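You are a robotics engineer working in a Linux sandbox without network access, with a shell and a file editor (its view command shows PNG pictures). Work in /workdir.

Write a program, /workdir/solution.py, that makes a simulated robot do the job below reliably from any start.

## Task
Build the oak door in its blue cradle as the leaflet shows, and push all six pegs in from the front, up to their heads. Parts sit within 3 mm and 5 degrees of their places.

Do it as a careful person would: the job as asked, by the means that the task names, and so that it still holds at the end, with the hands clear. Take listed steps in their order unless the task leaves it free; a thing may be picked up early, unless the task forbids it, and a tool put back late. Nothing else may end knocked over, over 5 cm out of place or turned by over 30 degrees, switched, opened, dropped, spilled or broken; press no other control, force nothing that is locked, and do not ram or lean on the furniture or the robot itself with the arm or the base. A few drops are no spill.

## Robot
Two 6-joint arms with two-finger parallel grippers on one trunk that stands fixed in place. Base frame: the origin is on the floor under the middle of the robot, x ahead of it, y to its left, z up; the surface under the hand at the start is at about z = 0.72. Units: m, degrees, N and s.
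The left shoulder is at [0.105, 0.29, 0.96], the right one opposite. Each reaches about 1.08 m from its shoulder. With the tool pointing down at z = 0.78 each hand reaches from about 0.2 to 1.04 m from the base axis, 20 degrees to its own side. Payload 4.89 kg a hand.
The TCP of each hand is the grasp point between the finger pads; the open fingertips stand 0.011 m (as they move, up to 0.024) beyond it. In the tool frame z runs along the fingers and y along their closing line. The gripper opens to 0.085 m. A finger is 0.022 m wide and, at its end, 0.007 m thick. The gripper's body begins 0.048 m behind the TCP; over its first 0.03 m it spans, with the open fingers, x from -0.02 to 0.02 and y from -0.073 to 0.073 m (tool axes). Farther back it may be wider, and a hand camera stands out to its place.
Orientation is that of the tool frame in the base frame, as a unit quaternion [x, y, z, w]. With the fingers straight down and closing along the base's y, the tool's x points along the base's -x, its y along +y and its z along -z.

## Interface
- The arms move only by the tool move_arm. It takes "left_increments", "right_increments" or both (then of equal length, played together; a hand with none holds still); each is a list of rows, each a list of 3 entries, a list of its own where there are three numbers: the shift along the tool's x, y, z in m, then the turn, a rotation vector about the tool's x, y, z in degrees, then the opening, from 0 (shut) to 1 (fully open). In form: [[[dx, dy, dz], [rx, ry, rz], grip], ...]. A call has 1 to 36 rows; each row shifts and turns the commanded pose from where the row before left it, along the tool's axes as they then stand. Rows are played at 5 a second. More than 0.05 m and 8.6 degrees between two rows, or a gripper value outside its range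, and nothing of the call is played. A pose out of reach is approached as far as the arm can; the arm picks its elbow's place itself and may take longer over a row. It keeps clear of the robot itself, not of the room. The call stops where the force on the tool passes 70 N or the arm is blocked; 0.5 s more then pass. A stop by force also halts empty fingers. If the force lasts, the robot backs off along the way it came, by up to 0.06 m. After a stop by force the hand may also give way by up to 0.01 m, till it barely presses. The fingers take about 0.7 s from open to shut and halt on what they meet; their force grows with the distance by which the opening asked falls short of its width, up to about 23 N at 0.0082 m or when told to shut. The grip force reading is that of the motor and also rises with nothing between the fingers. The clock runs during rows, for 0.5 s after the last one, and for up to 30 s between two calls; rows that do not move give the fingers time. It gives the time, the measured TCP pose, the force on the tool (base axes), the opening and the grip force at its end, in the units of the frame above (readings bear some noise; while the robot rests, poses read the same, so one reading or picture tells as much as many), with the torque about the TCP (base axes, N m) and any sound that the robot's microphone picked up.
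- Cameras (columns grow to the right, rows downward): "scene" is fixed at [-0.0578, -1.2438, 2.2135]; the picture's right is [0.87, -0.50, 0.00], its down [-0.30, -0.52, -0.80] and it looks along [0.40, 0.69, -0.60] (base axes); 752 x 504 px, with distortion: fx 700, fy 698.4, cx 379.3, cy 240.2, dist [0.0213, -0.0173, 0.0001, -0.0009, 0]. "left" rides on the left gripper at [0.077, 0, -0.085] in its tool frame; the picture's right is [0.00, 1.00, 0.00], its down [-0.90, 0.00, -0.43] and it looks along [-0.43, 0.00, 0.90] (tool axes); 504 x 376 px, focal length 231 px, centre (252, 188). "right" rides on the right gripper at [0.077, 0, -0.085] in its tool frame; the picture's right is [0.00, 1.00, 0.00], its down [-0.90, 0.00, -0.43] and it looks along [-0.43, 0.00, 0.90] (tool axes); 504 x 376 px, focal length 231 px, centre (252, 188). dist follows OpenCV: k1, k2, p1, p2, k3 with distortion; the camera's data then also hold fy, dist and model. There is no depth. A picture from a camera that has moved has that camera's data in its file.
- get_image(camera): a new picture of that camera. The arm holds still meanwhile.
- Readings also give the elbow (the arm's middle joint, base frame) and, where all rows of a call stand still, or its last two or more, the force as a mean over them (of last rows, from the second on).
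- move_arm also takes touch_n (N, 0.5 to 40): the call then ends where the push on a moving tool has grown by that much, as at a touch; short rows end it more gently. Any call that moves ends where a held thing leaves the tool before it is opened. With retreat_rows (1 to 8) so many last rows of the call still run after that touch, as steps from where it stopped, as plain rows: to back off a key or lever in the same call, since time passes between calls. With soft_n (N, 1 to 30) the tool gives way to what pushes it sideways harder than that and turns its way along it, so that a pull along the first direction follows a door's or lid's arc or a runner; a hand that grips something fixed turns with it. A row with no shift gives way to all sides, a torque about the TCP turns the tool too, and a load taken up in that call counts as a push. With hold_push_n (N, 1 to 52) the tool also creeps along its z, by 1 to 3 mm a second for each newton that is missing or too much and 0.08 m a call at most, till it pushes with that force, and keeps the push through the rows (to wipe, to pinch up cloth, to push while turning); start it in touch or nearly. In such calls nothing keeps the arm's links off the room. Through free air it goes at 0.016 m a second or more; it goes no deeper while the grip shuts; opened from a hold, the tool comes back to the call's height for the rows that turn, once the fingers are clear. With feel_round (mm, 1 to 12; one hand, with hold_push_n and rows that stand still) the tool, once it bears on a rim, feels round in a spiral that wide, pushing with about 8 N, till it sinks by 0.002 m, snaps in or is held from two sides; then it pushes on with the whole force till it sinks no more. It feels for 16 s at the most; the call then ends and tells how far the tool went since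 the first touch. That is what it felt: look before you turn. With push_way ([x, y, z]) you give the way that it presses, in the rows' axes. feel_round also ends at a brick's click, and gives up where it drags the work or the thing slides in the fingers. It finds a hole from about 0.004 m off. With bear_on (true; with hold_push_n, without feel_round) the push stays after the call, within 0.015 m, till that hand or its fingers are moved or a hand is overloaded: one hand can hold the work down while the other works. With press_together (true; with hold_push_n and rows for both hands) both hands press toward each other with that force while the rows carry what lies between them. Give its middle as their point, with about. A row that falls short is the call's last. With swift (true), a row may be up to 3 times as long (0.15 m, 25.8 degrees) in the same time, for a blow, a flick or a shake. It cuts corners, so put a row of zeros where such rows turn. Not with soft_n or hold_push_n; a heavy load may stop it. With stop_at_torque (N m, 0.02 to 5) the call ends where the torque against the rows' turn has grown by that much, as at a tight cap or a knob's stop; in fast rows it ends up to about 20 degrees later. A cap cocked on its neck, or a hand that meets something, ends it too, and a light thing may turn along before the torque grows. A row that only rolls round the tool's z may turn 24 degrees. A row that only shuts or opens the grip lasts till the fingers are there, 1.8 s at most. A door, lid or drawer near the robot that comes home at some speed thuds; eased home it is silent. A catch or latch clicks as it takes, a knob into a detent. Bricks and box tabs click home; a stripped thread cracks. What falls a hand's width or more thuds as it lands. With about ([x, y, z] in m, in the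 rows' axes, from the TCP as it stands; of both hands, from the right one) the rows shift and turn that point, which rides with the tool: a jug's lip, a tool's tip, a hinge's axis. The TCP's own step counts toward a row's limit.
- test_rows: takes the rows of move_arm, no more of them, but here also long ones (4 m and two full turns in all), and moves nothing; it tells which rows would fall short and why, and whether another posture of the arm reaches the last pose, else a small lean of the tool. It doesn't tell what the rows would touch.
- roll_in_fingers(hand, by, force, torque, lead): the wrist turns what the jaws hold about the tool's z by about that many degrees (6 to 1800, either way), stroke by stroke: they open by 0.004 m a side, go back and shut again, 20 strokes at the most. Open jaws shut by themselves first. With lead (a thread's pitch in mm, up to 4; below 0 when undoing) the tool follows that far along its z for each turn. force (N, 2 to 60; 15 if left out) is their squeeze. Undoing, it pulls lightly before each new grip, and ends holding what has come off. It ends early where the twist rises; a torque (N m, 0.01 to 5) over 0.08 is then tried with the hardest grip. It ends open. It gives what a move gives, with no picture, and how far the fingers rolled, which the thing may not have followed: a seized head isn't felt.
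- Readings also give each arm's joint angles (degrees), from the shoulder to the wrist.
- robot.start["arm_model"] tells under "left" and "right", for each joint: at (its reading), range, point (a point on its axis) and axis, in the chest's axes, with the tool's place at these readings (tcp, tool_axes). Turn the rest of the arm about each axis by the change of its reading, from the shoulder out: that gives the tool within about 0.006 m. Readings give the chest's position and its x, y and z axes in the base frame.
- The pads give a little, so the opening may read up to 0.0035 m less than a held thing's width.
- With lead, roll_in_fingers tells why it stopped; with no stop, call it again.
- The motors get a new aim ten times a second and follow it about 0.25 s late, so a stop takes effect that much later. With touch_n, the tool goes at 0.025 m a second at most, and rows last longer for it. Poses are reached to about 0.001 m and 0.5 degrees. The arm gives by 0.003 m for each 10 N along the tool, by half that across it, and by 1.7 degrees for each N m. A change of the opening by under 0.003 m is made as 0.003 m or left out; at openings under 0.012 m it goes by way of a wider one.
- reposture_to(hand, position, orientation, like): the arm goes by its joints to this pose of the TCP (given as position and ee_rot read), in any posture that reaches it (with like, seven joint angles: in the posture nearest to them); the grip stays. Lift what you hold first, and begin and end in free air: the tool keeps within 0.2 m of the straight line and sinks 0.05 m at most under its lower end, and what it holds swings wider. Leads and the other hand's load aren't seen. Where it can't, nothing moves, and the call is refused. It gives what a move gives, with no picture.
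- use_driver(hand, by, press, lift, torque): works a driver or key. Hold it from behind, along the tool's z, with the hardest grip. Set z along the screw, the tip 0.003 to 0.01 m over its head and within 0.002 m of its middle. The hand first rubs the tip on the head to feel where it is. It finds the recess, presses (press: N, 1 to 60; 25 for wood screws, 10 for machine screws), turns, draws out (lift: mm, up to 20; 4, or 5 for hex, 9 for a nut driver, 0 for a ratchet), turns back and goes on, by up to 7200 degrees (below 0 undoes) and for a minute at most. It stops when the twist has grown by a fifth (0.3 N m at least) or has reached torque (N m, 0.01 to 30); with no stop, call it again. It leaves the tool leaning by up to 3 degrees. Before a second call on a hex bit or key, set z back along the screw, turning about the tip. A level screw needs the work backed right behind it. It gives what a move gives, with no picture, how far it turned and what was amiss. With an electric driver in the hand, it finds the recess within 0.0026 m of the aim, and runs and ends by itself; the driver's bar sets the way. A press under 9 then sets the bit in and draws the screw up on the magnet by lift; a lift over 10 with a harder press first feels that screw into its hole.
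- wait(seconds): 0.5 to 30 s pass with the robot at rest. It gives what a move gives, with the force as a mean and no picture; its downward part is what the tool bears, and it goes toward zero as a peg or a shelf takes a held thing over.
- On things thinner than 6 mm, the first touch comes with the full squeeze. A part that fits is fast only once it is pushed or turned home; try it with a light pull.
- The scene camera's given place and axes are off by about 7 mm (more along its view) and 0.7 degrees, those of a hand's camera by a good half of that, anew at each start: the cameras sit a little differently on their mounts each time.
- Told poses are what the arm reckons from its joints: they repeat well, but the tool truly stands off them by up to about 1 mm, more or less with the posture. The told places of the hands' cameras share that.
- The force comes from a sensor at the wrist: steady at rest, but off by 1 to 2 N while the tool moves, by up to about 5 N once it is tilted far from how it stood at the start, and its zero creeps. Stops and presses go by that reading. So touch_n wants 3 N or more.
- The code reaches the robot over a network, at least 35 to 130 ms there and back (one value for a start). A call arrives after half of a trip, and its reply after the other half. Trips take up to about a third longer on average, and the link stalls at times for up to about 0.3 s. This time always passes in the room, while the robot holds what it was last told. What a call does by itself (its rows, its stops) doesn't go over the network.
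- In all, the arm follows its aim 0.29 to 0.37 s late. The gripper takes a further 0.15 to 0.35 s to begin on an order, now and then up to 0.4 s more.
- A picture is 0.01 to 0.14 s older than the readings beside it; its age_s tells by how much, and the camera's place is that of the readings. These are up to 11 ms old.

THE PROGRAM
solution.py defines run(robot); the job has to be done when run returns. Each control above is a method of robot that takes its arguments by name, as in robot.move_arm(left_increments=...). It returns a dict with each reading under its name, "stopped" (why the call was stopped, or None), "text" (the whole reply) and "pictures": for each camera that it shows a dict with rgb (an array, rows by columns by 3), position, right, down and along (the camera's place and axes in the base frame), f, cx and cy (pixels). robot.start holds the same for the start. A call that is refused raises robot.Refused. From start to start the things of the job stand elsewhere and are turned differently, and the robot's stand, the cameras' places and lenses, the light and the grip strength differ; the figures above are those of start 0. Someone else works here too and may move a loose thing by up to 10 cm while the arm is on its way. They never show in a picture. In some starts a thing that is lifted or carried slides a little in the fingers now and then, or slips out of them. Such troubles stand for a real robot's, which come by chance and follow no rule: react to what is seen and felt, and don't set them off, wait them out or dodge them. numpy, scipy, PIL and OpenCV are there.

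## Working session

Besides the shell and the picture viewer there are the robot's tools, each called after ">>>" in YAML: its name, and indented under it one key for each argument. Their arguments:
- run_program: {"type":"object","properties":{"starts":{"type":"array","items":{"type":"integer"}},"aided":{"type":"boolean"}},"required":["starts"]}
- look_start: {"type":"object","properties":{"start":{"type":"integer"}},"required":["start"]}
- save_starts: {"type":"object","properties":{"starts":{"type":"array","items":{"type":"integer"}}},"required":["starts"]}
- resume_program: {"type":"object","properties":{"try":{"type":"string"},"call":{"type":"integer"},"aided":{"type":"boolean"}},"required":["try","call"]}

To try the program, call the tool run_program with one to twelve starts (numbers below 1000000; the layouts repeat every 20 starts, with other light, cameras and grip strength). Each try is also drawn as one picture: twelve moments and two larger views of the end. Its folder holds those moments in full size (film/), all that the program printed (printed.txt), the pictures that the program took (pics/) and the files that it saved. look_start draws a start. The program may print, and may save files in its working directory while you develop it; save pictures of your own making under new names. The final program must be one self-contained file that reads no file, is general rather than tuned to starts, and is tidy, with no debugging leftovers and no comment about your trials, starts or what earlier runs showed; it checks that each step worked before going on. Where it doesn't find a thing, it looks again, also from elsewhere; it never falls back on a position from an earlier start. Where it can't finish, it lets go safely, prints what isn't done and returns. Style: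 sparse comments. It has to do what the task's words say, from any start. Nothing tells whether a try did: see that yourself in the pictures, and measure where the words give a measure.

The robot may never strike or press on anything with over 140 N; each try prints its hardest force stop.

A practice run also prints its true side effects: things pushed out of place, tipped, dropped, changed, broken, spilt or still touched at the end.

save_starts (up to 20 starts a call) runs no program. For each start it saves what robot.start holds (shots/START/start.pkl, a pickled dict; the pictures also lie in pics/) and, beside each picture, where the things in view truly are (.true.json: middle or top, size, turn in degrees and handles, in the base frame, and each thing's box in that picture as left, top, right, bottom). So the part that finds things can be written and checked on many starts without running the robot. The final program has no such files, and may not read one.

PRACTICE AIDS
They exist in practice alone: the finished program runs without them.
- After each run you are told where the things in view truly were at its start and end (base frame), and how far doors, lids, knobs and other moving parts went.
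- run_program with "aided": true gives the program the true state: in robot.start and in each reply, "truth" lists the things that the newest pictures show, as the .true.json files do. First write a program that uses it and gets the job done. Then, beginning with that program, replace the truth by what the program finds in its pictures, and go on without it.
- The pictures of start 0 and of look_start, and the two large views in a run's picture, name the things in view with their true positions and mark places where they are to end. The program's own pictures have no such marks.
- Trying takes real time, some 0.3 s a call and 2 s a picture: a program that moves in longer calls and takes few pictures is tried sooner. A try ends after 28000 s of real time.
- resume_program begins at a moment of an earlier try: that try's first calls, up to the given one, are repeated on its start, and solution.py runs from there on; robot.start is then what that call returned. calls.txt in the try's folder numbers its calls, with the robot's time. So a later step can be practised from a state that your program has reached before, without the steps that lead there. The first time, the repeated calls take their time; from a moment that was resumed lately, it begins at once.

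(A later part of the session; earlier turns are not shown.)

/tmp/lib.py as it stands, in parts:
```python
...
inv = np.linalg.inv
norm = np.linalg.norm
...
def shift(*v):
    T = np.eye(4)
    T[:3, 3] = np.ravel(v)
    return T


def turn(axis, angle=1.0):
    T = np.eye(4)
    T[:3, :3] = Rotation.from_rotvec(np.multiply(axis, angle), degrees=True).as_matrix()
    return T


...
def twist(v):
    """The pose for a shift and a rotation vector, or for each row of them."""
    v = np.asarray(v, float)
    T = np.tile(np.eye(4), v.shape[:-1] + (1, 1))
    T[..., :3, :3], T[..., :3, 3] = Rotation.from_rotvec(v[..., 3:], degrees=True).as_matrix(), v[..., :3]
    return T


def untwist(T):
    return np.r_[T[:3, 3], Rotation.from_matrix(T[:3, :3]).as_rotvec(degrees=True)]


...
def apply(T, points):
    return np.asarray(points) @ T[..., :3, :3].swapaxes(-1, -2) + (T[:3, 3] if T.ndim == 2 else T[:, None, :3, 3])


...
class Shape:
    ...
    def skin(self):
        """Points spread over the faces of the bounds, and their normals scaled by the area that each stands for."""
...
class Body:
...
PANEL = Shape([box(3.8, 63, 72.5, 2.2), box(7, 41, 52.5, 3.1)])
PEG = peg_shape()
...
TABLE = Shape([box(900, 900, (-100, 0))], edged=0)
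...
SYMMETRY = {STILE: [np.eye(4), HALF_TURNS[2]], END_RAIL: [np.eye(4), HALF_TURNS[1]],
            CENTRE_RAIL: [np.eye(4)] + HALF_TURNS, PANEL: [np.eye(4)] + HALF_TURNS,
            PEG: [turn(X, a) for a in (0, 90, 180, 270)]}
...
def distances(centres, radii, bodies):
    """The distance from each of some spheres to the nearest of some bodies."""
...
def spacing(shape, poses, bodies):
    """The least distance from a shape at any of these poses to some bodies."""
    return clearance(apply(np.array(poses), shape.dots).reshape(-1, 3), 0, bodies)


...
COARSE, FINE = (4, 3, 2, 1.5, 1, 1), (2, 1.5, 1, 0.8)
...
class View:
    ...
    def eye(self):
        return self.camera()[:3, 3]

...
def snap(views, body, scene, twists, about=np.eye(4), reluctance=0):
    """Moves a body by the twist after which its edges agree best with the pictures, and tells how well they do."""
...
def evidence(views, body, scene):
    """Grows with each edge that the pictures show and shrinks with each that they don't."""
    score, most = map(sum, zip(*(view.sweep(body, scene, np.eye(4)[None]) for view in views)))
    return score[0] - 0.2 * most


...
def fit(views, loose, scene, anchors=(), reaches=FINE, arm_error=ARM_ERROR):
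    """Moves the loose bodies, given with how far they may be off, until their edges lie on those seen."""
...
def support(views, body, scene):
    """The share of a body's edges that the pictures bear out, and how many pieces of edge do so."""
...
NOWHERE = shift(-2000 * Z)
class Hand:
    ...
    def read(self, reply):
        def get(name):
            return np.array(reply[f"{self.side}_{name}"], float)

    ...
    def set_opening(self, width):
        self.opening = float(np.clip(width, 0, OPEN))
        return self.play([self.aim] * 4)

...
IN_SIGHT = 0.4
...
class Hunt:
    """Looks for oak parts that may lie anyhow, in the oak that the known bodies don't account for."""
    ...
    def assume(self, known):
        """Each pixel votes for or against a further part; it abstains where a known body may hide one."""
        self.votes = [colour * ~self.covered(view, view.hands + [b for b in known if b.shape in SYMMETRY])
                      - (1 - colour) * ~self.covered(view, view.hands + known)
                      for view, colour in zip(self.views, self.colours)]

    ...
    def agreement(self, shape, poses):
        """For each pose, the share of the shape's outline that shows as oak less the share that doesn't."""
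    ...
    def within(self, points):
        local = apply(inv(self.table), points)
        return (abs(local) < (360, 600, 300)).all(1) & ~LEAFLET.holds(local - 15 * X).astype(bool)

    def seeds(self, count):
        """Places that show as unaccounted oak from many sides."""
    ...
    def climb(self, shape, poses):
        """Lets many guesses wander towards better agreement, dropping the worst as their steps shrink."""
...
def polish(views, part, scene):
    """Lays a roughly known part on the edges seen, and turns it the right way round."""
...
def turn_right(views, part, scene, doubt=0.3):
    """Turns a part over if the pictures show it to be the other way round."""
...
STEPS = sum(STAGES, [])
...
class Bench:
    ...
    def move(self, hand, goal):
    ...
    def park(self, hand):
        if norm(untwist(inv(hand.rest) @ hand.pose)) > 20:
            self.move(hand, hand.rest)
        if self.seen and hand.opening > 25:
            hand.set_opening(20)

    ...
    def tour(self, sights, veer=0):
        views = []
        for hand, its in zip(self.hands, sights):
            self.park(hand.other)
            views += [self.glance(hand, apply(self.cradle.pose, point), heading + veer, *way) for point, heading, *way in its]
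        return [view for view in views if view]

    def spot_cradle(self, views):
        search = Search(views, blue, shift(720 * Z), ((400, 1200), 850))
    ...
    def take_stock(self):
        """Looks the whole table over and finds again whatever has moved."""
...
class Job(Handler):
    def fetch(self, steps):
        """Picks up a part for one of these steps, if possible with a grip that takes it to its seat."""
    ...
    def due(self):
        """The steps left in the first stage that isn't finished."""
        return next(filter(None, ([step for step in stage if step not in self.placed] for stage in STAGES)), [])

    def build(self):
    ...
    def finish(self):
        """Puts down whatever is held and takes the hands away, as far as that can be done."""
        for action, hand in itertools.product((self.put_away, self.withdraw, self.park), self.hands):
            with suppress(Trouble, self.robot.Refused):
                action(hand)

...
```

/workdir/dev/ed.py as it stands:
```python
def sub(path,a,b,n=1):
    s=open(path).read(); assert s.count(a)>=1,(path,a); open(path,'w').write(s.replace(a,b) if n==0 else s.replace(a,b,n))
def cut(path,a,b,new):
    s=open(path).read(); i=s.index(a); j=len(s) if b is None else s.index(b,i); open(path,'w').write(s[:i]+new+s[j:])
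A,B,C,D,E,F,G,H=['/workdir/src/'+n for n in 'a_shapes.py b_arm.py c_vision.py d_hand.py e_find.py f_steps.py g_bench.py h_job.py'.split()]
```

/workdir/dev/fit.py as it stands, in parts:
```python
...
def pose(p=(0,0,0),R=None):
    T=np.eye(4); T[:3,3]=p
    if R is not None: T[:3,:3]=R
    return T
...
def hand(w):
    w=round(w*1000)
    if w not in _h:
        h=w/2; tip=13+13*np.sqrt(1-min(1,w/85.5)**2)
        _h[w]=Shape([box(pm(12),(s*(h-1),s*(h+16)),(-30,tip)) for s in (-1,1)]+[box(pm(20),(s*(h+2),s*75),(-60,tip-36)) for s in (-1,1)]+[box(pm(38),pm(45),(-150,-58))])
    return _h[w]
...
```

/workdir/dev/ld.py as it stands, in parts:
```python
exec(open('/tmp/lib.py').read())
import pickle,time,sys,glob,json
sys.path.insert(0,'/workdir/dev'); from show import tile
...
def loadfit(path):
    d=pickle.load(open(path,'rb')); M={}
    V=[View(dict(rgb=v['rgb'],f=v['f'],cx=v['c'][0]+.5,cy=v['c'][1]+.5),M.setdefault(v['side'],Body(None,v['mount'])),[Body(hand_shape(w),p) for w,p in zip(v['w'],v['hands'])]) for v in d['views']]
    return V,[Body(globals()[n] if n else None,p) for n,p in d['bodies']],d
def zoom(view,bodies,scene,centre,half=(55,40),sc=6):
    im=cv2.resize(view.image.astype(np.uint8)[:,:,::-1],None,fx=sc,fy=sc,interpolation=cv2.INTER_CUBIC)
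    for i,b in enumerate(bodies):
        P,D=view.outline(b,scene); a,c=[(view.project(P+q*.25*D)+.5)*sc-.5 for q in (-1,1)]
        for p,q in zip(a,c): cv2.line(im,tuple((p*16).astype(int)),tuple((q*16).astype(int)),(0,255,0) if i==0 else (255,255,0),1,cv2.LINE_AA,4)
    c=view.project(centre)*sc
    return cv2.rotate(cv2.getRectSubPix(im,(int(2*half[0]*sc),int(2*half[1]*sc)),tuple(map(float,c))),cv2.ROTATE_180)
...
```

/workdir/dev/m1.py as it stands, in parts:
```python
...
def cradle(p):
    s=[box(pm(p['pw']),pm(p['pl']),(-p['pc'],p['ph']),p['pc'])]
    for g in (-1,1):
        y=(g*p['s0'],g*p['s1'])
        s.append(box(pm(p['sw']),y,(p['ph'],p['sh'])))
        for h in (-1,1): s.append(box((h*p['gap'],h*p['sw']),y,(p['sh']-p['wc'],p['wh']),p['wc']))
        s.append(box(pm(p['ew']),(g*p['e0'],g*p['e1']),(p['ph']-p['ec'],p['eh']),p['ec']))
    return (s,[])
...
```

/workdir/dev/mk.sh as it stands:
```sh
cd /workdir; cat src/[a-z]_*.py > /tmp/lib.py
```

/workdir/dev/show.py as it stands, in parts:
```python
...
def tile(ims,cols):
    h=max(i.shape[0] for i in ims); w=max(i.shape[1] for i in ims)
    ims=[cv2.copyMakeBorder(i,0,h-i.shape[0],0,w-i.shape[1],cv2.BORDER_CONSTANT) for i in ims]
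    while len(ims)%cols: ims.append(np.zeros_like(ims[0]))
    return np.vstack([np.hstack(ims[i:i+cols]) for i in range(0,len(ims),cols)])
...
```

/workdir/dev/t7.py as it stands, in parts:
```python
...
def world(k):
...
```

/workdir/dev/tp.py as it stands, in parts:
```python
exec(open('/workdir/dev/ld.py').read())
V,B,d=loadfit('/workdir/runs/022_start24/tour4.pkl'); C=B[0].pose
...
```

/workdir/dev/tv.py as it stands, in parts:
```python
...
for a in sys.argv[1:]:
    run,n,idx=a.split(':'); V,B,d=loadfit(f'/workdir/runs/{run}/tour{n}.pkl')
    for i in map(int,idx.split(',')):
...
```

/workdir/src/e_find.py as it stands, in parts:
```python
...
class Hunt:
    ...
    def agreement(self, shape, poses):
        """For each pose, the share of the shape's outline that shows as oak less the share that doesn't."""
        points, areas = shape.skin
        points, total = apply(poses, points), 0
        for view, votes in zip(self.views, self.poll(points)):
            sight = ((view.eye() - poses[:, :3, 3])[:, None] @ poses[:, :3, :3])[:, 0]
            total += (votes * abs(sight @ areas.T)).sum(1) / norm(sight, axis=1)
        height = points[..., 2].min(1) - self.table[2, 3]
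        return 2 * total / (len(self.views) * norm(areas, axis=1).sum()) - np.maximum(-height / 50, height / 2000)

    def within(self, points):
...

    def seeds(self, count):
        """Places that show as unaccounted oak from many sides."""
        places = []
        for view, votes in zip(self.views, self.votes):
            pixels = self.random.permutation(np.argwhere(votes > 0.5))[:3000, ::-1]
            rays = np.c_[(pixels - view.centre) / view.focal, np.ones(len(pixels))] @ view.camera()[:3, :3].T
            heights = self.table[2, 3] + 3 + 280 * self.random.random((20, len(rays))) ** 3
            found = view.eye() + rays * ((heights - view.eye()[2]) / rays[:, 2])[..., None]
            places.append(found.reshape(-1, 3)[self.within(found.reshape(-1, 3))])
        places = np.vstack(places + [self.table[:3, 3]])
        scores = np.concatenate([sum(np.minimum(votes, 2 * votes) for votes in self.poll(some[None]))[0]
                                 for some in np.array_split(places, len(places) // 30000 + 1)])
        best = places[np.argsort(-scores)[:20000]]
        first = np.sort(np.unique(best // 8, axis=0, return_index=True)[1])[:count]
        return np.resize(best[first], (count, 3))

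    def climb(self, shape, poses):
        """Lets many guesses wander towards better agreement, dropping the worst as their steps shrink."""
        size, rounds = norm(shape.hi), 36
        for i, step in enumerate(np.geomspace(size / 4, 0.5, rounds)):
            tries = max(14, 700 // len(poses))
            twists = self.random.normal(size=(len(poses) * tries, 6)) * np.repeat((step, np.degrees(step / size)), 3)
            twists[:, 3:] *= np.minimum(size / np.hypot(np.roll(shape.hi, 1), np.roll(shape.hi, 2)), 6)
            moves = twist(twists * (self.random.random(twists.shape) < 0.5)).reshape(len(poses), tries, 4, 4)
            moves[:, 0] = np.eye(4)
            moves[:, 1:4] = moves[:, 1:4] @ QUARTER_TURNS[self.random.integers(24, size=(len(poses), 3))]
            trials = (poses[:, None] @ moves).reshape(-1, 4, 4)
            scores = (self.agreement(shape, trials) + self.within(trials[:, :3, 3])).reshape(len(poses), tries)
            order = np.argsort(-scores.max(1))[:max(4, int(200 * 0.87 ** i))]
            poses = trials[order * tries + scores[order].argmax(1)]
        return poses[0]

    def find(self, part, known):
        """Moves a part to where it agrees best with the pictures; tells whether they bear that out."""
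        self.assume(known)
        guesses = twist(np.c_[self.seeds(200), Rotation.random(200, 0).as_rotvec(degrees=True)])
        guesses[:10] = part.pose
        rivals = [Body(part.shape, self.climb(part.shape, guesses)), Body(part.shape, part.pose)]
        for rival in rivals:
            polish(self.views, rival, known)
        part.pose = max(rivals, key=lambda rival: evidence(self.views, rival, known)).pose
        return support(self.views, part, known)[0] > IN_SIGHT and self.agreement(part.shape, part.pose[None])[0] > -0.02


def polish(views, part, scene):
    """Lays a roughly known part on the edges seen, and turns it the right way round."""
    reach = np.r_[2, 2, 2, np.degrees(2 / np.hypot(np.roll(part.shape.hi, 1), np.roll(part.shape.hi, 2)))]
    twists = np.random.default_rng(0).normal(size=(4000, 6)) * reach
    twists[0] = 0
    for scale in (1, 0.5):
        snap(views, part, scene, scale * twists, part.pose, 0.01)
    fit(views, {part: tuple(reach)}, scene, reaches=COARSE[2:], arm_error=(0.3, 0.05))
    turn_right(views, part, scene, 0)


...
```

View /workdir/v/a.png

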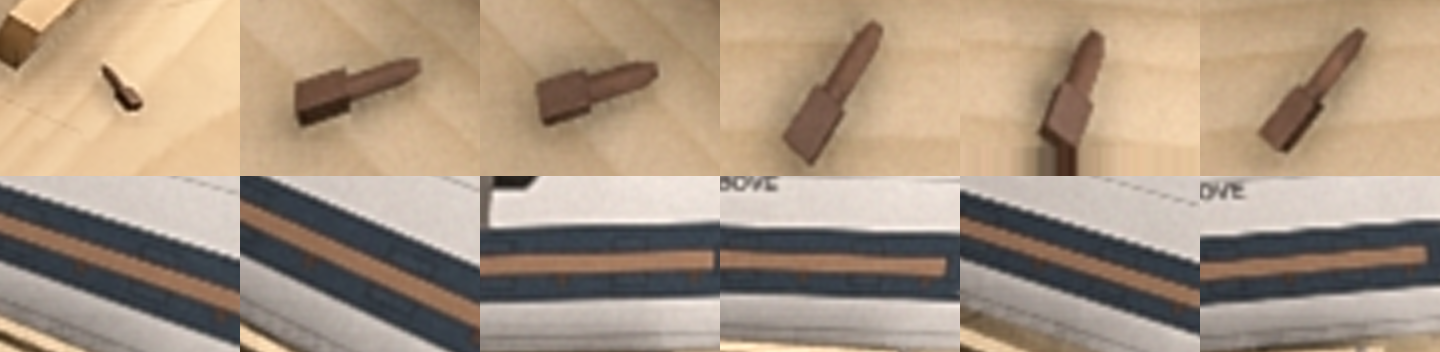

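```bash
cd /workdir; export OMP_NUM_THREADS=1 OPENBLAS_NUM_THREADS=1; python3 - <<'EOF'
exec(open('dev/ed.py').read())
sub(E,'''    def seeds(self, count):
        """Places that show as unaccounted oak from many sides."""''','''    def seeds(self):
        """Places that show as unaccounted oak from many sides, the likeliest first."""''')
sub(E,'''        first = np.sort(np.unique(best // 8, axis=0, return_index=True)[1])[:count]
        return np.resize(best[first], (count, 3))
''','''        return best[np.sort(np.unique(best // 8, axis=0, return_index=True)[1])]
''')
cut(E,'    def find(self, part, known):\n        """Moves','\n\ndef polish','''    def credit(self, body, known):
        """How well the pictures bear a body out; nothing if it shows the wrong colour or rests on nothing."""
        resting = spacing(body.shape, [body.pose], known + [Body(TABLE, self.table)]) < 6
        plausible = resting and self.agreement(body.shape, body.pose[None])[0] > -0.02
        share, pieces = support(self.views, body, known)
        return plausible * share * pieces / (pieces + 3)

    def find(self, part, known):
        """Moves a part to where it agrees best with the pictures; tells whether they bear that out."""
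        self.assume(known)
        places, rivals = self.seeds(), [Body(part.shape, part.pose)]
        polish(self.views, rivals[0], known)
        while len(places) and len(rivals) < 5:
            guesses = twist(np.c_[np.resize(places, (200, 3)), Rotation.random(200, len(rivals)).as_rotvec(degrees=True)])
            guesses[:10 * (len(rivals) == 1)] = part.pose
            rivals.append(Body(part.shape, self.climb(part.shape, guesses)))
            polish(self.views, rivals[-1], known)
            if self.credit(rivals[-1], known) > 0.6:
                break
            if part.shape is PEG or len(rivals) > 2:
                places = places[norm(places - rivals[-1].pose[:3, 3], axis=1) > 60]
        rivals = [rival for rival in rivals if self.credit(rival, known) > IN_SIGHT]
        if rivals:
            part.pose = max(rivals, key=lambda rival: evidence(self.views, rival, known)).pose
        return bool(rivals)
''')
EOF
sh dev/mk.sh; grep -H "HUNT" runs/01[4-9]*/log.txt runs/02*/log.txt | awk '{print $1,$3,$4,$6}' | sed 's/runs.//; s/.log.txt://' | sort -u | tr '\n' ';'; cat > dev/th.py <<'EOF'
exec(open('/workdir/dev/ld.py').read())
ims=[]
for a in sys.argv[1:]:
    run,n,*more=a.split(':'); V,B,d=loadfit(f'/workdir/runs/{run}/tour{n}.pkl'); C=B[0].pose
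    for m in more:
        V2,_,_=loadfit(f'/workdir/runs/{run}/tour{m}.pkl'); V+=V2
    H=Hunt(V,C)
    for p in sorted([b for b in B if b.shape in SYMMETRY],key=lambda p:-norm(p.shape.hi)):
        if support(V,p,B)[0]<IN_SIGHT:
            K=[b for b in B if b is not p]; t=time.time(); ok=H.find(p,K)
            print(a,p.shape.hi,ok,'t%.0f'%(time.time()-t),(inv(C)@p.pose)[:3,3].round(0),p.pose[2,:3],'agree %.2f credit %.2f'%(H.agreement(p.shape,p.pose[None])[0],H.credit(p,K)),flush=True)
            for v in sorted(V,key=lambda v:-support([v],p,B)[1])[:2]:
                h=norm(p.shape.hi)*240/norm(v.eye()-p.pose[:3,3])+8; ims.append(cv2.resize(zoom(v,[p],B,p.pose[:3,3],(h,h*.7),max(2,int(200/h))),(300,210),interpolation=cv2.INTER_AREA))
cv2.imwrite('/workdir/v/%s.png'%os.environ.get('O','a'),tile(ims,6))
EOF
sed -i 's/^import pickle,time,sys,glob,json/import pickle,time,sys,glob,json,os/' dev/ld.py; python3 dev/th.py 022_start24:4 017_start33:4 017_start33:4:5 017_start33:6
```

```text
015_start20 stile True 2;017_start21 end True 2;017_start21 end True 4;017_start21 panel True 6;017_start23 stile True 2;017_start24 panel True 2;017_start25 centre True 4;017_start25 centre True 6;017_start25 end True 2;017_start26 end False 2;017_start26 end True 2;017_start26 end True 3;017_start26 end True 7;017_start26 panel True 2;017_start27 stile True 2;017_start30 end True 2;017_start30 stile True 4;017_start33 panel False 4;017_start33 panel False 5;017_start33 panel True 6;017_start33 stile True 2;022_start24 panel True 2;022_start24 peg True 4;022_start24:4 [19.5  5.   5. ] False t7 [ -890.   149. -2721.] [0. 0. 1.] agree -54.51 credit 0.00
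017_start33:4 [ 7.  63.  72.5] True t22 [ -37. -152.   69.] [-0.33  0.    0.94] agree 0.54 credit 0.51
017_start33:4:5 [ 7.  63.  72.5] False t43 [ -890.  -150. -2720.] [0. 0. 1.] agree -55.84 credit 0.00
017_start33:6 [ 7.  63.  72.5] True t22 [-127. -117.   11.] [ 1.    0.09 -0.  ] agree 0.52 credit 0.57
```

```bash
cd /workdir; export OMP_NUM_THREADS=1 OPENBLAS_NUM_THREADS=1; cat > dev/tp.py <<'EOF'
exec(open('/workdir/dev/ld.py').read())
V,B,d=loadfit('/workdir/runs/022_start24/tour4.pkl'); C=B[0].pose
p=min((b for b in B if b.shape is PEG),key=lambda b:b.pose[2,3]); K=[b for b in B if b is not p]
H=Hunt(V,C); H.assume(K); S=apply(inv(C),H.seeds()); print(len(S)); print(S[:400:12].round(0).tolist()); print(np.where(norm(S-(-207,-255,5),axis=1)<25)[0])
_c=Hunt.climb
def climb(s,*a): r=_c(s,*a); print('climb',(inv(C)@r)[:3,3].round(0),s.agreement(PEG,r[None])); return r
Hunt.climb=climb; H.find(p,K)
ims=[np.hstack([v.image[::-1,::-1,::-1],np.dstack([128+127*w[::-1,::-1]]*3)]).astype(np.uint8) for v,w in list(zip(V,H.votes))[6:12:2]]
V,B,d=loadfit('/workdir/runs/017_start33/tour4.pkl'); V5,_,_=loadfit('/workdir/runs/017_start33/tour5.pkl')
cv2.imwrite('/workdir/v/a.png',np.hstack([np.vstack(ims),np.vstack([v.image[::-1,::-1,::-1].astype(np.uint8) for v in (V[3],V[9],V5[9])])]))
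EOF
python3 dev/tp.py
```

```text
3456
[[-219.0, -250.0, 8.0], [92.0, -387.0, 43.0], [95.0, -372.0, 42.0], [83.0, -387.0, 53.0], [98.0, -391.0, 38.0], [78.0, -366.0, 59.0], [86.0, -337.0, 49.0], [95.0, -344.0, 42.0], [100.0, -292.0, 35.0], [86.0, -316.0, 49.0], [94.0, -295.0, 39.0], [94.0, -279.0, 37.0], [77.0, -273.0, 54.0], [87.0, -268.0, 49.0], [94.0, -398.0, 39.0], [-220.0, -242.0, 6.0], [86.0, -372.0, 56.0], [69.0, -327.0, 67.0], [62.0, -300.0, 67.0], [59.0, -322.0, 71.0], [59.0, -344.0, 73.0], [54.0, -339.0, 76.0], [-202.0, -257.0, 6.0], [47.0, -326.0, 81.0], [94.0, -393.0, 50.0], [45.0, -178.0, 94.0], [69.0, -173.0, 74.0], [64.0, -172.0, 87.0], [88.0, -168.0, 73.0], [81.0, -171.0, 80.0], [84.0, -166.0, 31.0], [44.0, -331.0, 83.0], [95.0, -264.0, 41.0], [63.0, -350.0, 72.0]]
[   0    1    2    3    4    5    6    7   89  166  167  173  180  195  199  206  209  211  238  249  264  270  858  957  971 1504 1794 3361]
climb [  92. -352.   45.] [0.78]
climb [  90. -288.   45.] [0.72]
climb [  83. -321.   51.] [0.66]
climb [-208. -255.    6.] [0.48]
```

View /workdir/v/a.png

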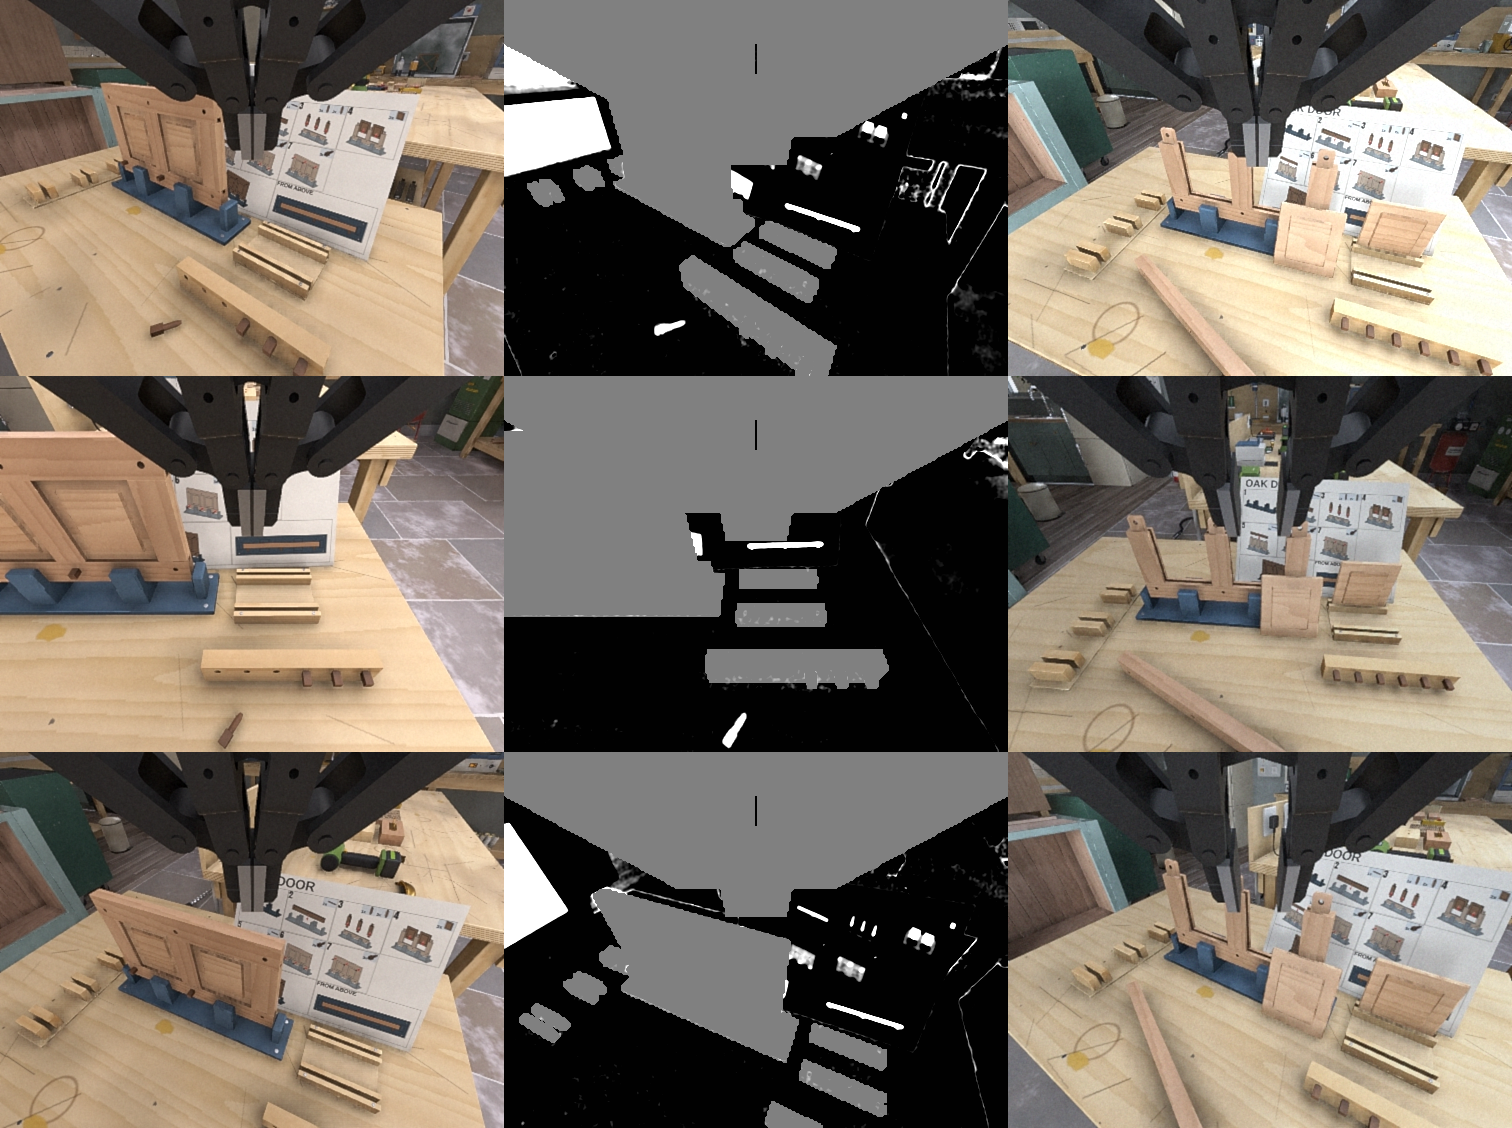

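```bash
cd /workdir; export OMP_NUM_THREADS=1 OPENBLAS_NUM_THREADS=1; python3 - <<'EOF'
exec(open('dev/ed.py').read())
sub(E,'''        return 2 * total / (len(self.views) * norm(areas, axis=1).sum()) - np.maximum(-height / 50, height / 2000)
''','''        unlikely = np.interp(height, (-500, 0, 12, 40, 400), (10, 0, 0.01, 0.3 * (shape is PEG) + 0.03, 0.4))
        return 2 * total / (len(self.views) * norm(areas, axis=1).sum()) - unlikely
''')
sub(E,'''    for scale in (1, 0.5):
        snap(views, part, scene, scale * twists, part.pose, 0.01)
    fit(views, {part: tuple(reach)}, scene, reaches=COARSE[2:], arm_error=(0.3, 0.05))
    turn_right(views, part, scene, 0)
''','''    for scale in (1.5, 1, 0.5):
        snap(views, part, scene, scale * twists, part.pose, 0.01)
        turn_right(views, part, scene, 0)
    fit(views, {part: tuple(reach)}, scene, reaches=COARSE[2:], arm_error=(0.3, 0.05))
    turn_right(views, part, scene, 0)
''')
EOF
sh dev/mk.sh; cat > dev/tb.py <<'EOF'
exec(open('/workdir/dev/ld.py').read())
CASES="022_start24:4 022_start24:6 017_start33:4 017_start33:5 017_start33:6 015_start20:2 017_start21:2 017_start21:4 017_start21:6 017_start24:2 017_start25:2 017_start25:4 017_start27:2 017_start30:2 017_start30:4 017_start33:2".split()
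CASES+=open('/workdir/dev/cases.txt').read().split() if os.path.exists('/workdir/dev/cases.txt') else []
_c=Hunt.climb; N=[0]
def climb(s,*a): N[0]+=1; return _c(s,*a)
Hunt.climb=climb
sel=CASES[int(sys.argv[1])::2] if len(sys.argv[1])==1 else sys.argv[1].split(',')
for a in sel:
    run,n=a.split(':'); V,B,d=loadfit(f'/workdir/runs/{run}/tour{n}.pkl'); C=B[0].pose; H=Hunt(V,C)
    lost=[p for p in B if p.shape in SYMMETRY and (support(V,p,B)[0]<IN_SIGHT or p.shape is PEG and (inv(C)@p.pose)[0,3]>50)]
    for p in lost:
        out=[]; K=[b for b in B if b is not p]; t=time.time()
        for seed in range(int(sys.argv[2])):
            H.random=np.random.default_rng(seed); p.pose=NOWHERE; N[0]=0; ok=H.find(p,K)
            out.append('%s c%.2f n%d'%((inv(C)@p.pose)[:3,3].round(0).astype(int),H.credit(p,K),N[0]) if ok else 'FAIL')
        print(a,int(p.shape.hi.sum()),*out,'%.0fs'%(time.time()-t),flush=True)
EOF
(python3 dev/tb.py 0 3 & python3 dev/tb.py 1 3; wait) 2>&1 | sed 's/  */ /g'
```

```text
022_start24:6 29 [-207 -255 5] c0.75 n2 [-207 -255 5] c0.76 n2 [-207 -255 5] c0.77 n2 14s
022_start24:4 29 [-208 -255 5] c0.74 n3 [-208 -255 5] c0.76 n3 [-208 -255 5] c0.76 n3 18s
017_start33:5 142 FAIL FAIL FAIL 66s
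017_start33:4 142 [ -37 -152 70] c0.51 n4 FAIL [ -37 -151 69] c0.51 n4 66s
015_start20:2 213 [-115 4 23] c0.85 n1 [-115 4 23] c0.85 n1 [-115 4 23] c0.85 n1 17s
017_start21:4 128 [-109 -152 24] c0.83 n1 [-109 -152 24] c0.83 n1 [-109 -152 24] c0.84 n1 16s
017_start33:6 142 [-126 -117 11] c0.56 n4 [-126 -117 11] c0.57 n4 [-127 -117 11] c0.57 n4 66s
017_start21:2 128 [-148 144 42] c0.71 n1 [-148 144 42] c0.72 n1 [-148 144 42] c0.72 n1 18s
017_start24:2 142 [-106 55 12] c0.58 n4 [-106 54 11] c0.57 n4 [-106 54 11] c0.59 n4 77s
017_start21:6 142 [-115 -64 11] c0.61 n1 [-115 -64 11] c0.62 n1 [-115 -64 11] c0.61 n1 24s
017_start25:4 128 [127 239 12] c0.71 n1 [127 238 11] c0.71 n1 [127 238 11] c0.72 n1 13s
017_start25:2 128 [-142 180 11] c0.74 n1 [-142 180 11] c0.75 n1 [-142 180 11] c0.75 n1 16s
017_start30:2 128 [-147 161 12] c0.70 n1 [-147 161 12] c0.70 n1 [-147 161 12] c0.71 n1 15s
017_start27:2 213 [-221 179 12] c0.71 n1 [-236 175 12] c0.76 n1 [-229 177 12] c0.72 n1 15s
017_start33:2 213 [-118 -25 23] c0.79 n1 [-118 -25 23] c0.79 n1 [-118 -25 23] c0.79 n1 16s
017_start30:4 213 [-219 -93 12] c0.76 n1 [-219 -93 12] c0.77 n1 [-219 -93 12] c0.77 n1 15s
```

```bash
cd /workdir; export OMP_NUM_THREADS=1 OPENBLAS_NUM_THREADS=1; cat > dev/tp.py <<'EOF'
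exec(open('/workdir/dev/ld.py').read())
V,B,d=loadfit('/workdir/runs/017_start33/tour%s.pkl'%sys.argv[1]); C=B[0].pose
p=min((b for b in B if b.shape is PANEL),key=lambda b:b.pose[2,3]); K=[b for b in B if b is not p]
H=Hunt(V,C); H.assume(K)
T=Body(PANEL,C@shift(-37,-152,69)@turn(Y,19)); polish(V,T,K); print('true',untwist(inv(C)@T.pose).round(0),H.agreement(PANEL,T.pose[None]),H.credit(T,K))
_c=Hunt.climb
def climb(s,*a):
    r=_c(s,*a); b=Body(PANEL,r); polish(V,b,K); print('climb',(inv(C)@r)[:3,3].round(0),r[:3,0].round(2),r[2,:3].round(2),s.agreement(PANEL,r[None]),'->',(inv(C)@b.pose)[:3,3].round(0),s.credit(b,K)); return r
Hunt.climb=climb
for s in range(2): H.random=np.random.default_rng(s); p.pose=NOWHERE; H.find(p,K)
EOF
python3 dev/tp.py 4 > /tmp/o4 & python3 dev/tp.py 5; wait; cat /tmp/o4
```

```text
true [ -37. -152.   70.   -0.   19.    2.] [0.49] 0.5267215807450977
climb [ -24. -144.   54.] [-0.84  0.07  0.54] [ 0.54 -0.84 -0.  ] [0.51] -> [ -33. -141.   59.] 0.3140835706295087
climb [ -22. -138.   53.] [-0.82  0.06  0.57] [ 0.57 -0.82 -0.  ] [0.51] -> [ -36. -143.   49.] 0.29638570704444633
climb [ -23. -138.   54.] [-0.84  0.06  0.54] [ 0.54 -0.84 -0.  ] [0.51] -> [ -37. -143.   50.] 0.30316611615434197
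climb [ -23. -139.   53.] [ 0.82 -0.06 -0.57] [-0.57  0.82 -0.  ] [0.51] -> [ -31. -138.   55.] 0.291054082568117
climb [ -23. -139.   53.] [-0.82  0.06  0.56] [0.56 0.83 0.  ] [0.51] -> [ -31. -141.   56.] 0.31252548385459006
climb [ -24. -144.   54.] [-0.84  0.07  0.53] [ 0.53 -0.85 -0.  ] [0.51] -> [ -33. -141.   59.] 0.321736998697266
climb [ -22. -139.   53.] [-0.82  0.06  0.57] [ 0.57 -0.82 -0.  ] [0.51] -> [ -37. -143.   51.] 0.2934578657555461
climb [ -22. -139.   53.] [ 0.83 -0.06 -0.56] [-0.56 -0.83 -0.  ] [0.51] -> [ -32. -142.   58.] 0.32352055814432745
true [ -37. -152.   70.    0.   19.    2.] [0.54] 0.512238614213335
climb [ -23. -142.   53.] [ 0.82 -0.07 -0.57] [-0.57 -0.82 -0.  ] [0.56] -> [ -29. -143.   53.] 0.33554589544981184
climb [ -22. -143.   53.] [ 0.82 -0.07 -0.57] [-0.57  0.82  0.  ] [0.56] -> [ -29. -140.   53.] 0.33247561318080215
climb [ -30. -149.   67.] [ 0.91  0.07 -0.41] [-0.41 -0.    0.91] [0.56] -> [ -37. -152.   69.] 0.5161035817747699
climb [ -22. -143.   53.] [ 0.82 -0.07 -0.56] [-0.56  0.83 -0.  ] [0.56] -> [ -30. -139.   54.] 0.30142669254508564
climb [ -33. -150.   69.] [-0.94 -0.05  0.34] [0.34 0.   0.94] [0.56] -> [ -37. -152.   70.] 0.511627807758992
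climb [ -22. -143.   53.] [ 0.82 -0.06 -0.57] [-0.57 -0.82 -0.  ] [0.56] -> [ -29. -143.   53.] 0.3340890867929089
climb [ -30. -149.   67.] [-0.91 -0.06  0.41] [ 0.41 -0.   -0.91] [0.56] -> [ -37. -152.   70.] 0.5208167521786864
climb [ -22. -143.   52.] [-0.81  0.06  0.58] [ 0.58 -0.81 -0.  ] [0.56] -> [ -30. -138.   53.] 0.2761572269267738
```

```bash
cd /workdir; export OMP_NUM_THREADS=1 OPENBLAS_NUM_THREADS=1; python3 - <<'EOF'
exec(open('dev/ed.py').read())
sub(E,'''    def climb(self, shape, poses):
''','''    def climb(self, shape, poses, known):
''')
sub(E,'''            scores = (self.agreement(shape, trials) + self.within(trials[:, :3, 3])).reshape(len(poses), tries)
''','''            scores = self.agreement(shape, trials) + self.within(trials[:, :3, 3])
            if i > 12:
                depths = -distances(apply(trials, probes).reshape(-1, 3), 0, known).reshape(len(trials), -1)
                scores -= np.clip(depths / 4 - 0.4, 0, 1).mean(1)
            scores = scores.reshape(len(poses), tries)
''')
sub(E,'''        size, rounds = norm(shape.hi), 36
''','''        size, rounds, probes = norm(shape.hi), 36, self.random.permutation(shape.skin[0])[:50]
''')
sub(E,'self.climb(part.shape, guesses)','self.climb(part.shape, guesses, known)')
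sub(E,'''known) > 0.6:''','''known) > (0.5 if part.shape is PANEL else 0.6):''')
EOF
sh dev/mk.sh; (python3 dev/tb.py 0 2 & python3 dev/tb.py 1 2; wait) 2>&1 | sed 's/  */ /g'
```

```text
022_start24:6 29 [-207 -255 5] c0.75 n2 [-207 -255 5] c0.76 n3 24s
022_start24:4 29 [-208 -255 5] c0.74 n3 [-208 -255 5] c0.76 n3 28s
017_start33:5 142 [ -37 -152 70] c0.52 n1 [ -37 -152 70] c0.52 n1 20s
017_start33:4 142 [ -38 -152 70] c0.50 n1 [ -38 -152 70] c0.51 n1 20s
015_start20:2 213 [-115 4 23] c0.85 n1 [-115 4 23] c0.85 n1 19s
017_start33:6 142 [-127 -117 11] c0.55 n1 [-127 -117 11] c0.56 n1 20s
017_start21:4 128 [-109 -152 24] c0.83 n1 [-109 -152 24] c0.83 n1 18s
017_start21:2 128 [-148 144 42] c0.71 n1 [-148 144 42] c0.72 n1 18s
017_start24:2 142 [-106 55 12] c0.54 n1 [-106 55 12] c0.53 n1 20s
017_start21:6 142 [-114 -64 11] c0.59 n1 [-115 -64 11] c0.60 n1 20s
017_start25:4 128 [127 239 12] c0.71 n1 [127 238 11] c0.71 n1 15s
017_start25:2 128 [-142 180 11] c0.74 n1 [-142 180 11] c0.75 n1 17s
017_start30:2 128 [-147 161 12] c0.70 n1 [-147 161 12] c0.70 n1 17s
017_start27:2 213 [-225 178 12] c0.72 n1 [-236 175 12] c0.77 n1 17s
017_start33:2 213 [-118 -25 23] c0.79 n1 [-118 -25 23] c0.79 n1 18s
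017_start30:4 213 [-219 -93 12] c0.76 n1 [-219 -93 12] c0.77 n1 16s
```

```bash
cd /workdir; export OMP_NUM_THREADS=1 OPENBLAS_NUM_THREADS=1; python3 - <<'EOF'
exec(open('dev/ed.py').read())
sub(E,'while len(places) and len(rivals) < 5:','while len(places) and len(rivals) < (9 if part.shape is PEG else 5):')
EOF
sh dev/mk.sh; cat > dev/t9.py <<'EOF'
exec(open('/workdir/dev/t7.py').read().split("if __name__")[0])
def staged(k,n):
    job=world(k); C=job.cradle.pose
    for s in STEPS[:n]:
        p=next(p for p in job.loose if p.shape is s.shape); job.loose.remove(p); p.pose=C@s.pose; job.placed[s]=p
    for h in job.hands: job.park(h)
    return job
def what(job,part):
    for p in job.loose:
        if p is not part and p.shape is part.shape: p.pose=NOWHERE
    log=[]
    Job.pick=lambda s,p,plan:log.append('pick%s %s w%d c%.0f'%('' if p is part else ' OTHER',plan.hand.side[0],plan.width,plan.cost))
    class Done(Exception): pass
    def fd(s,hand,opening,*a): log.append(('rake ' if opening==0 else 'tip ')+hand.side[0]); raise Done
    Job.feel_down=fd
    try: job.fetch(job.due())
    except Done: pass
    except Trouble: log.append('NONE')
    return log[0]
def settle(job,shape,pose):
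    return pose
if __name__=='__main__':
  for k in map(int,sys.argv[1:]):
    for n in (5,):
        job=staged(k,n); C=job.cradle.pose; p=next(p for p in job.loose if p.shape is PANEL); out=[]
        for y in (-152,-79,0,79,150):
            for name,T in (('steep',shift(-37,y,69)@turn(Y,19)),('lean',shift(-62,y,58)@turn(Y,39)),('plate',shift(-106,y,11.5)@turn(Y,86)),('flat',shift(-125,y,7)@turn(Y,90))):
                p.pose=C@T; t=time.time(); out.append('%s:%s'%(name,what(job,p)))
            print(k,n,y,*out,sep=' | ',flush=True); out=[]
EOF
(python3 dev/t9.py 0 3 > /tmp/o1 & python3 dev/t9.py 4 13 > /tmp/o2; wait); cat /tmp/o1 /tmp/o2
```

```text
0 | 5 | -152 | steep:rake l | lean:rake l | plate:pick OTHER l w22 c0 | flat:pick OTHER l w22 c0
0 | 5 | -79 | steep:rake l | lean:rake l | plate:pick OTHER l w22 c0 | flat:pick OTHER l w22 c0
0 | 5 | 0 | steep:rake l | lean:rake l | plate:pick OTHER l w22 c0 | flat:pick OTHER l w22 c0
0 | 5 | 79 | steep:rake l | lean:rake l | plate:pick OTHER l w22 c0 | flat:pick OTHER l w22 c0
0 | 5 | 150 | steep:rake l | lean:rake l | plate:pick OTHER l w22 c0 | flat:pick OTHER l w22 c0
3 | 5 | -152 | steep:pick r w7 c4 | lean:pick r w7 c5 | plate:pick OTHER l w22 c0 | flat:pick OTHER l w22 c0
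3 | 5 | -79 | steep:rake l | lean:pick OTHER l w22 c0 | plate:pick OTHER l w22 c0 | flat:pick OTHER l w22 c0
3 | 5 | 0 | steep:rake l | lean:pick OTHER l w22 c0 | plate:pick OTHER l w22 c1 | flat:pick OTHER l w22 c0
3 | 5 | 79 | steep:rake l | lean:pick OTHER l w22 c0 | plate:pick OTHER l w22 c0 | flat:pick OTHER l w22 c0
3 | 5 | 150 | steep:rake l | lean:pick OTHER l w22 c0 | plate:pick OTHER l w22 c0 | flat:pick OTHER l w22 c0
4 | 5 | -152 | steep:pick r w7 c5 | lean:pick r w7 c6 | plate:pick OTHER r w22 c0 | flat:pick OTHER r w22 c0
4 | 5 | -79 | steep:rake r | lean:rake r | plate:pick OTHER r w22 c0 | flat:pick OTHER r w22 c0
4 | 5 | 0 | steep:rake r | lean:rake r | plate:pick OTHER r w22 c0 | flat:pick OTHER r w22 c0
4 | 5 | 79 | steep:rake r | lean:rake r | plate:rake r | flat:pick OTHER r w22 c0
4 | 5 | 150 | steep:pick l w7 c3 | lean:pick l w7 c6 | plate:rake l | flat:pick OTHER r w22 c0
13 | 5 | -152 | steep:pick r w7 c3 | lean:pick r w7 c4 | plate:rake r | flat:tip r
13 | 5 | -79 | steep:rake l | lean:rake l | plate:rake l | flat:pick OTHER l w22 c0
13 | 5 | 0 | steep:rake l | lean:rake l | plate:pick OTHER l w22 c0 | flat:pick OTHER l w22 c0
13 | 5 | 79 | steep:rake l | lean:pick OTHER l w22 c0 | plate:pick OTHER l w22 c0 | flat:pick OTHER l w22 c0
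13 | 5 | 150 | steep:pick l w7 c5 | lean:pick OTHER l w22 c0 | plate:pick OTHER l w22 c0 | flat:pick OTHER l w22 c0
```

```bash
cd /workdir; export OMP_NUM_THREADS=1 OPENBLAS_NUM_THREADS=1; python3 - <<'EOF'
exec(open('dev/ed.py').read())
sub(H,'''        self.park(hand.other)
        hand.opening = opening
        self.move(hand, above)
''','''        self.park(hand.other)
        hand.set_opening(min(opening, hand.opening))
        hand.opening = opening
        self.move(hand, above)
''')
EOF
ls runs/022_start24/state4* | tr '\n' ' '; cat > dev/x_stock.py <<'EOF'
def experiment(job):
    job.take_stock(); job.build(); job.finish()
EOF
python3 dev/res.py 022_start24 422 dev/x_stock.py
```

```text
runs/022_start24/state413.pkl runs/022_start24/state419.pkl runs/022_start24/state422.pkl runs/022_start24/state447.pkl runs/022_start24/state453.pkl runs/022_start24/state459.pkl runs/022_start24/state472.pkl runs/022_start24/state478.pkl runs/022_start24/state491.pkl runs/022_start24/state498.pkl 
```

>>> resume_program:
  try: "022_start24"
  call: 422

```text
start 24: the program ran to its end; ended at 2296 s after 515 calls; force stops 0; side effects: none; picture: runs/023_start24/film.png
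truly, at the start (base frame, m): grooved door stile middle [0.767, -0.119, 0.742], turned -91.0 degrees; grooved door stile middle [0.677, -0.142, 0.742], turned -85.0 degrees; end door rail middle [0.71, 0.14, 0.823], turned -90.0 degrees; centre door rail middle [0.91, 0.14, 0.823], turned -90.0 degrees; end door rail middle [0.81, 0.14, 0.823], turned -90.0 degrees; raised door panel middle [0.84, -0.47, 0.798], turned -90.0 degrees; raised door panel middle [0.92, -0.47, 0.798], turned -90.0 degrees; square headed peg middle [0.741, -0.385, 0.753], turned -90.0 degrees; square headed peg middle [0.741, -0.423, 0.753], turned -90.0 degrees; square headed peg middle [0.741, -0.461, 0.753], turned -90.0 degrees; square headed peg middle [0.741, -0.499, 0.753], turned -90.0 degrees; square headed peg middle [0.741, -0.537, 0.753], turned -90.0 degrees; square headed peg middle [0.741, -0.575, 0.753], turned -90.0 degrees
truly, at the end (base frame, m): grooved door stile middle [0.89, -0.15, 0.792], turned 90.0 degrees; grooved door stile middle [0.89, -0.15, 0.967], turned -90.0 degrees; end door rail middle [0.889, 0.007, 0.88], turned -90.0 degrees; centre door rail middle [0.89, -0.15, 0.88], turned -89.0 degrees; end door rail middle [0.891, -0.307, 0.88], turned 90.0 degrees; raised door panel middle [0.891, -0.229, 0.879], turned 90.0 degrees; raised door panel middle [0.889, -0.072, 0.879], turned -90.0 degrees; square headed peg middle [0.829, 0.006, 0.725], turned -172.0 degrees; square headed peg middle [0.741, -0.423, 0.753], turned -90.0 degrees; square headed peg middle [0.741, -0.461, 0.753], turned -90.0 degrees; square headed peg middle [0.882, 0.008, 0.798], turned -91.0 degrees; square headed peg middle [0.882, -0.15, 0.798], turned -90.0 degrees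; square headed peg middle [0.883, -0.308, 0.798], turned -90.0 degrees
n["calls"]); return _advance(self, step)
                                                            ~~~~~~~~^^^^^^^^^^^^
  File "solution.py", line 1736, in advance
    return self.fetch(steps)
           ~~~~~~~~~~^^^^^^^
  File "solution.py", line 1606, in fetch
    raise Trouble(f"no hand can take a part for the {steps[0].name}")
<run_path>.Trouble: no hand can take a part for the right panel
```

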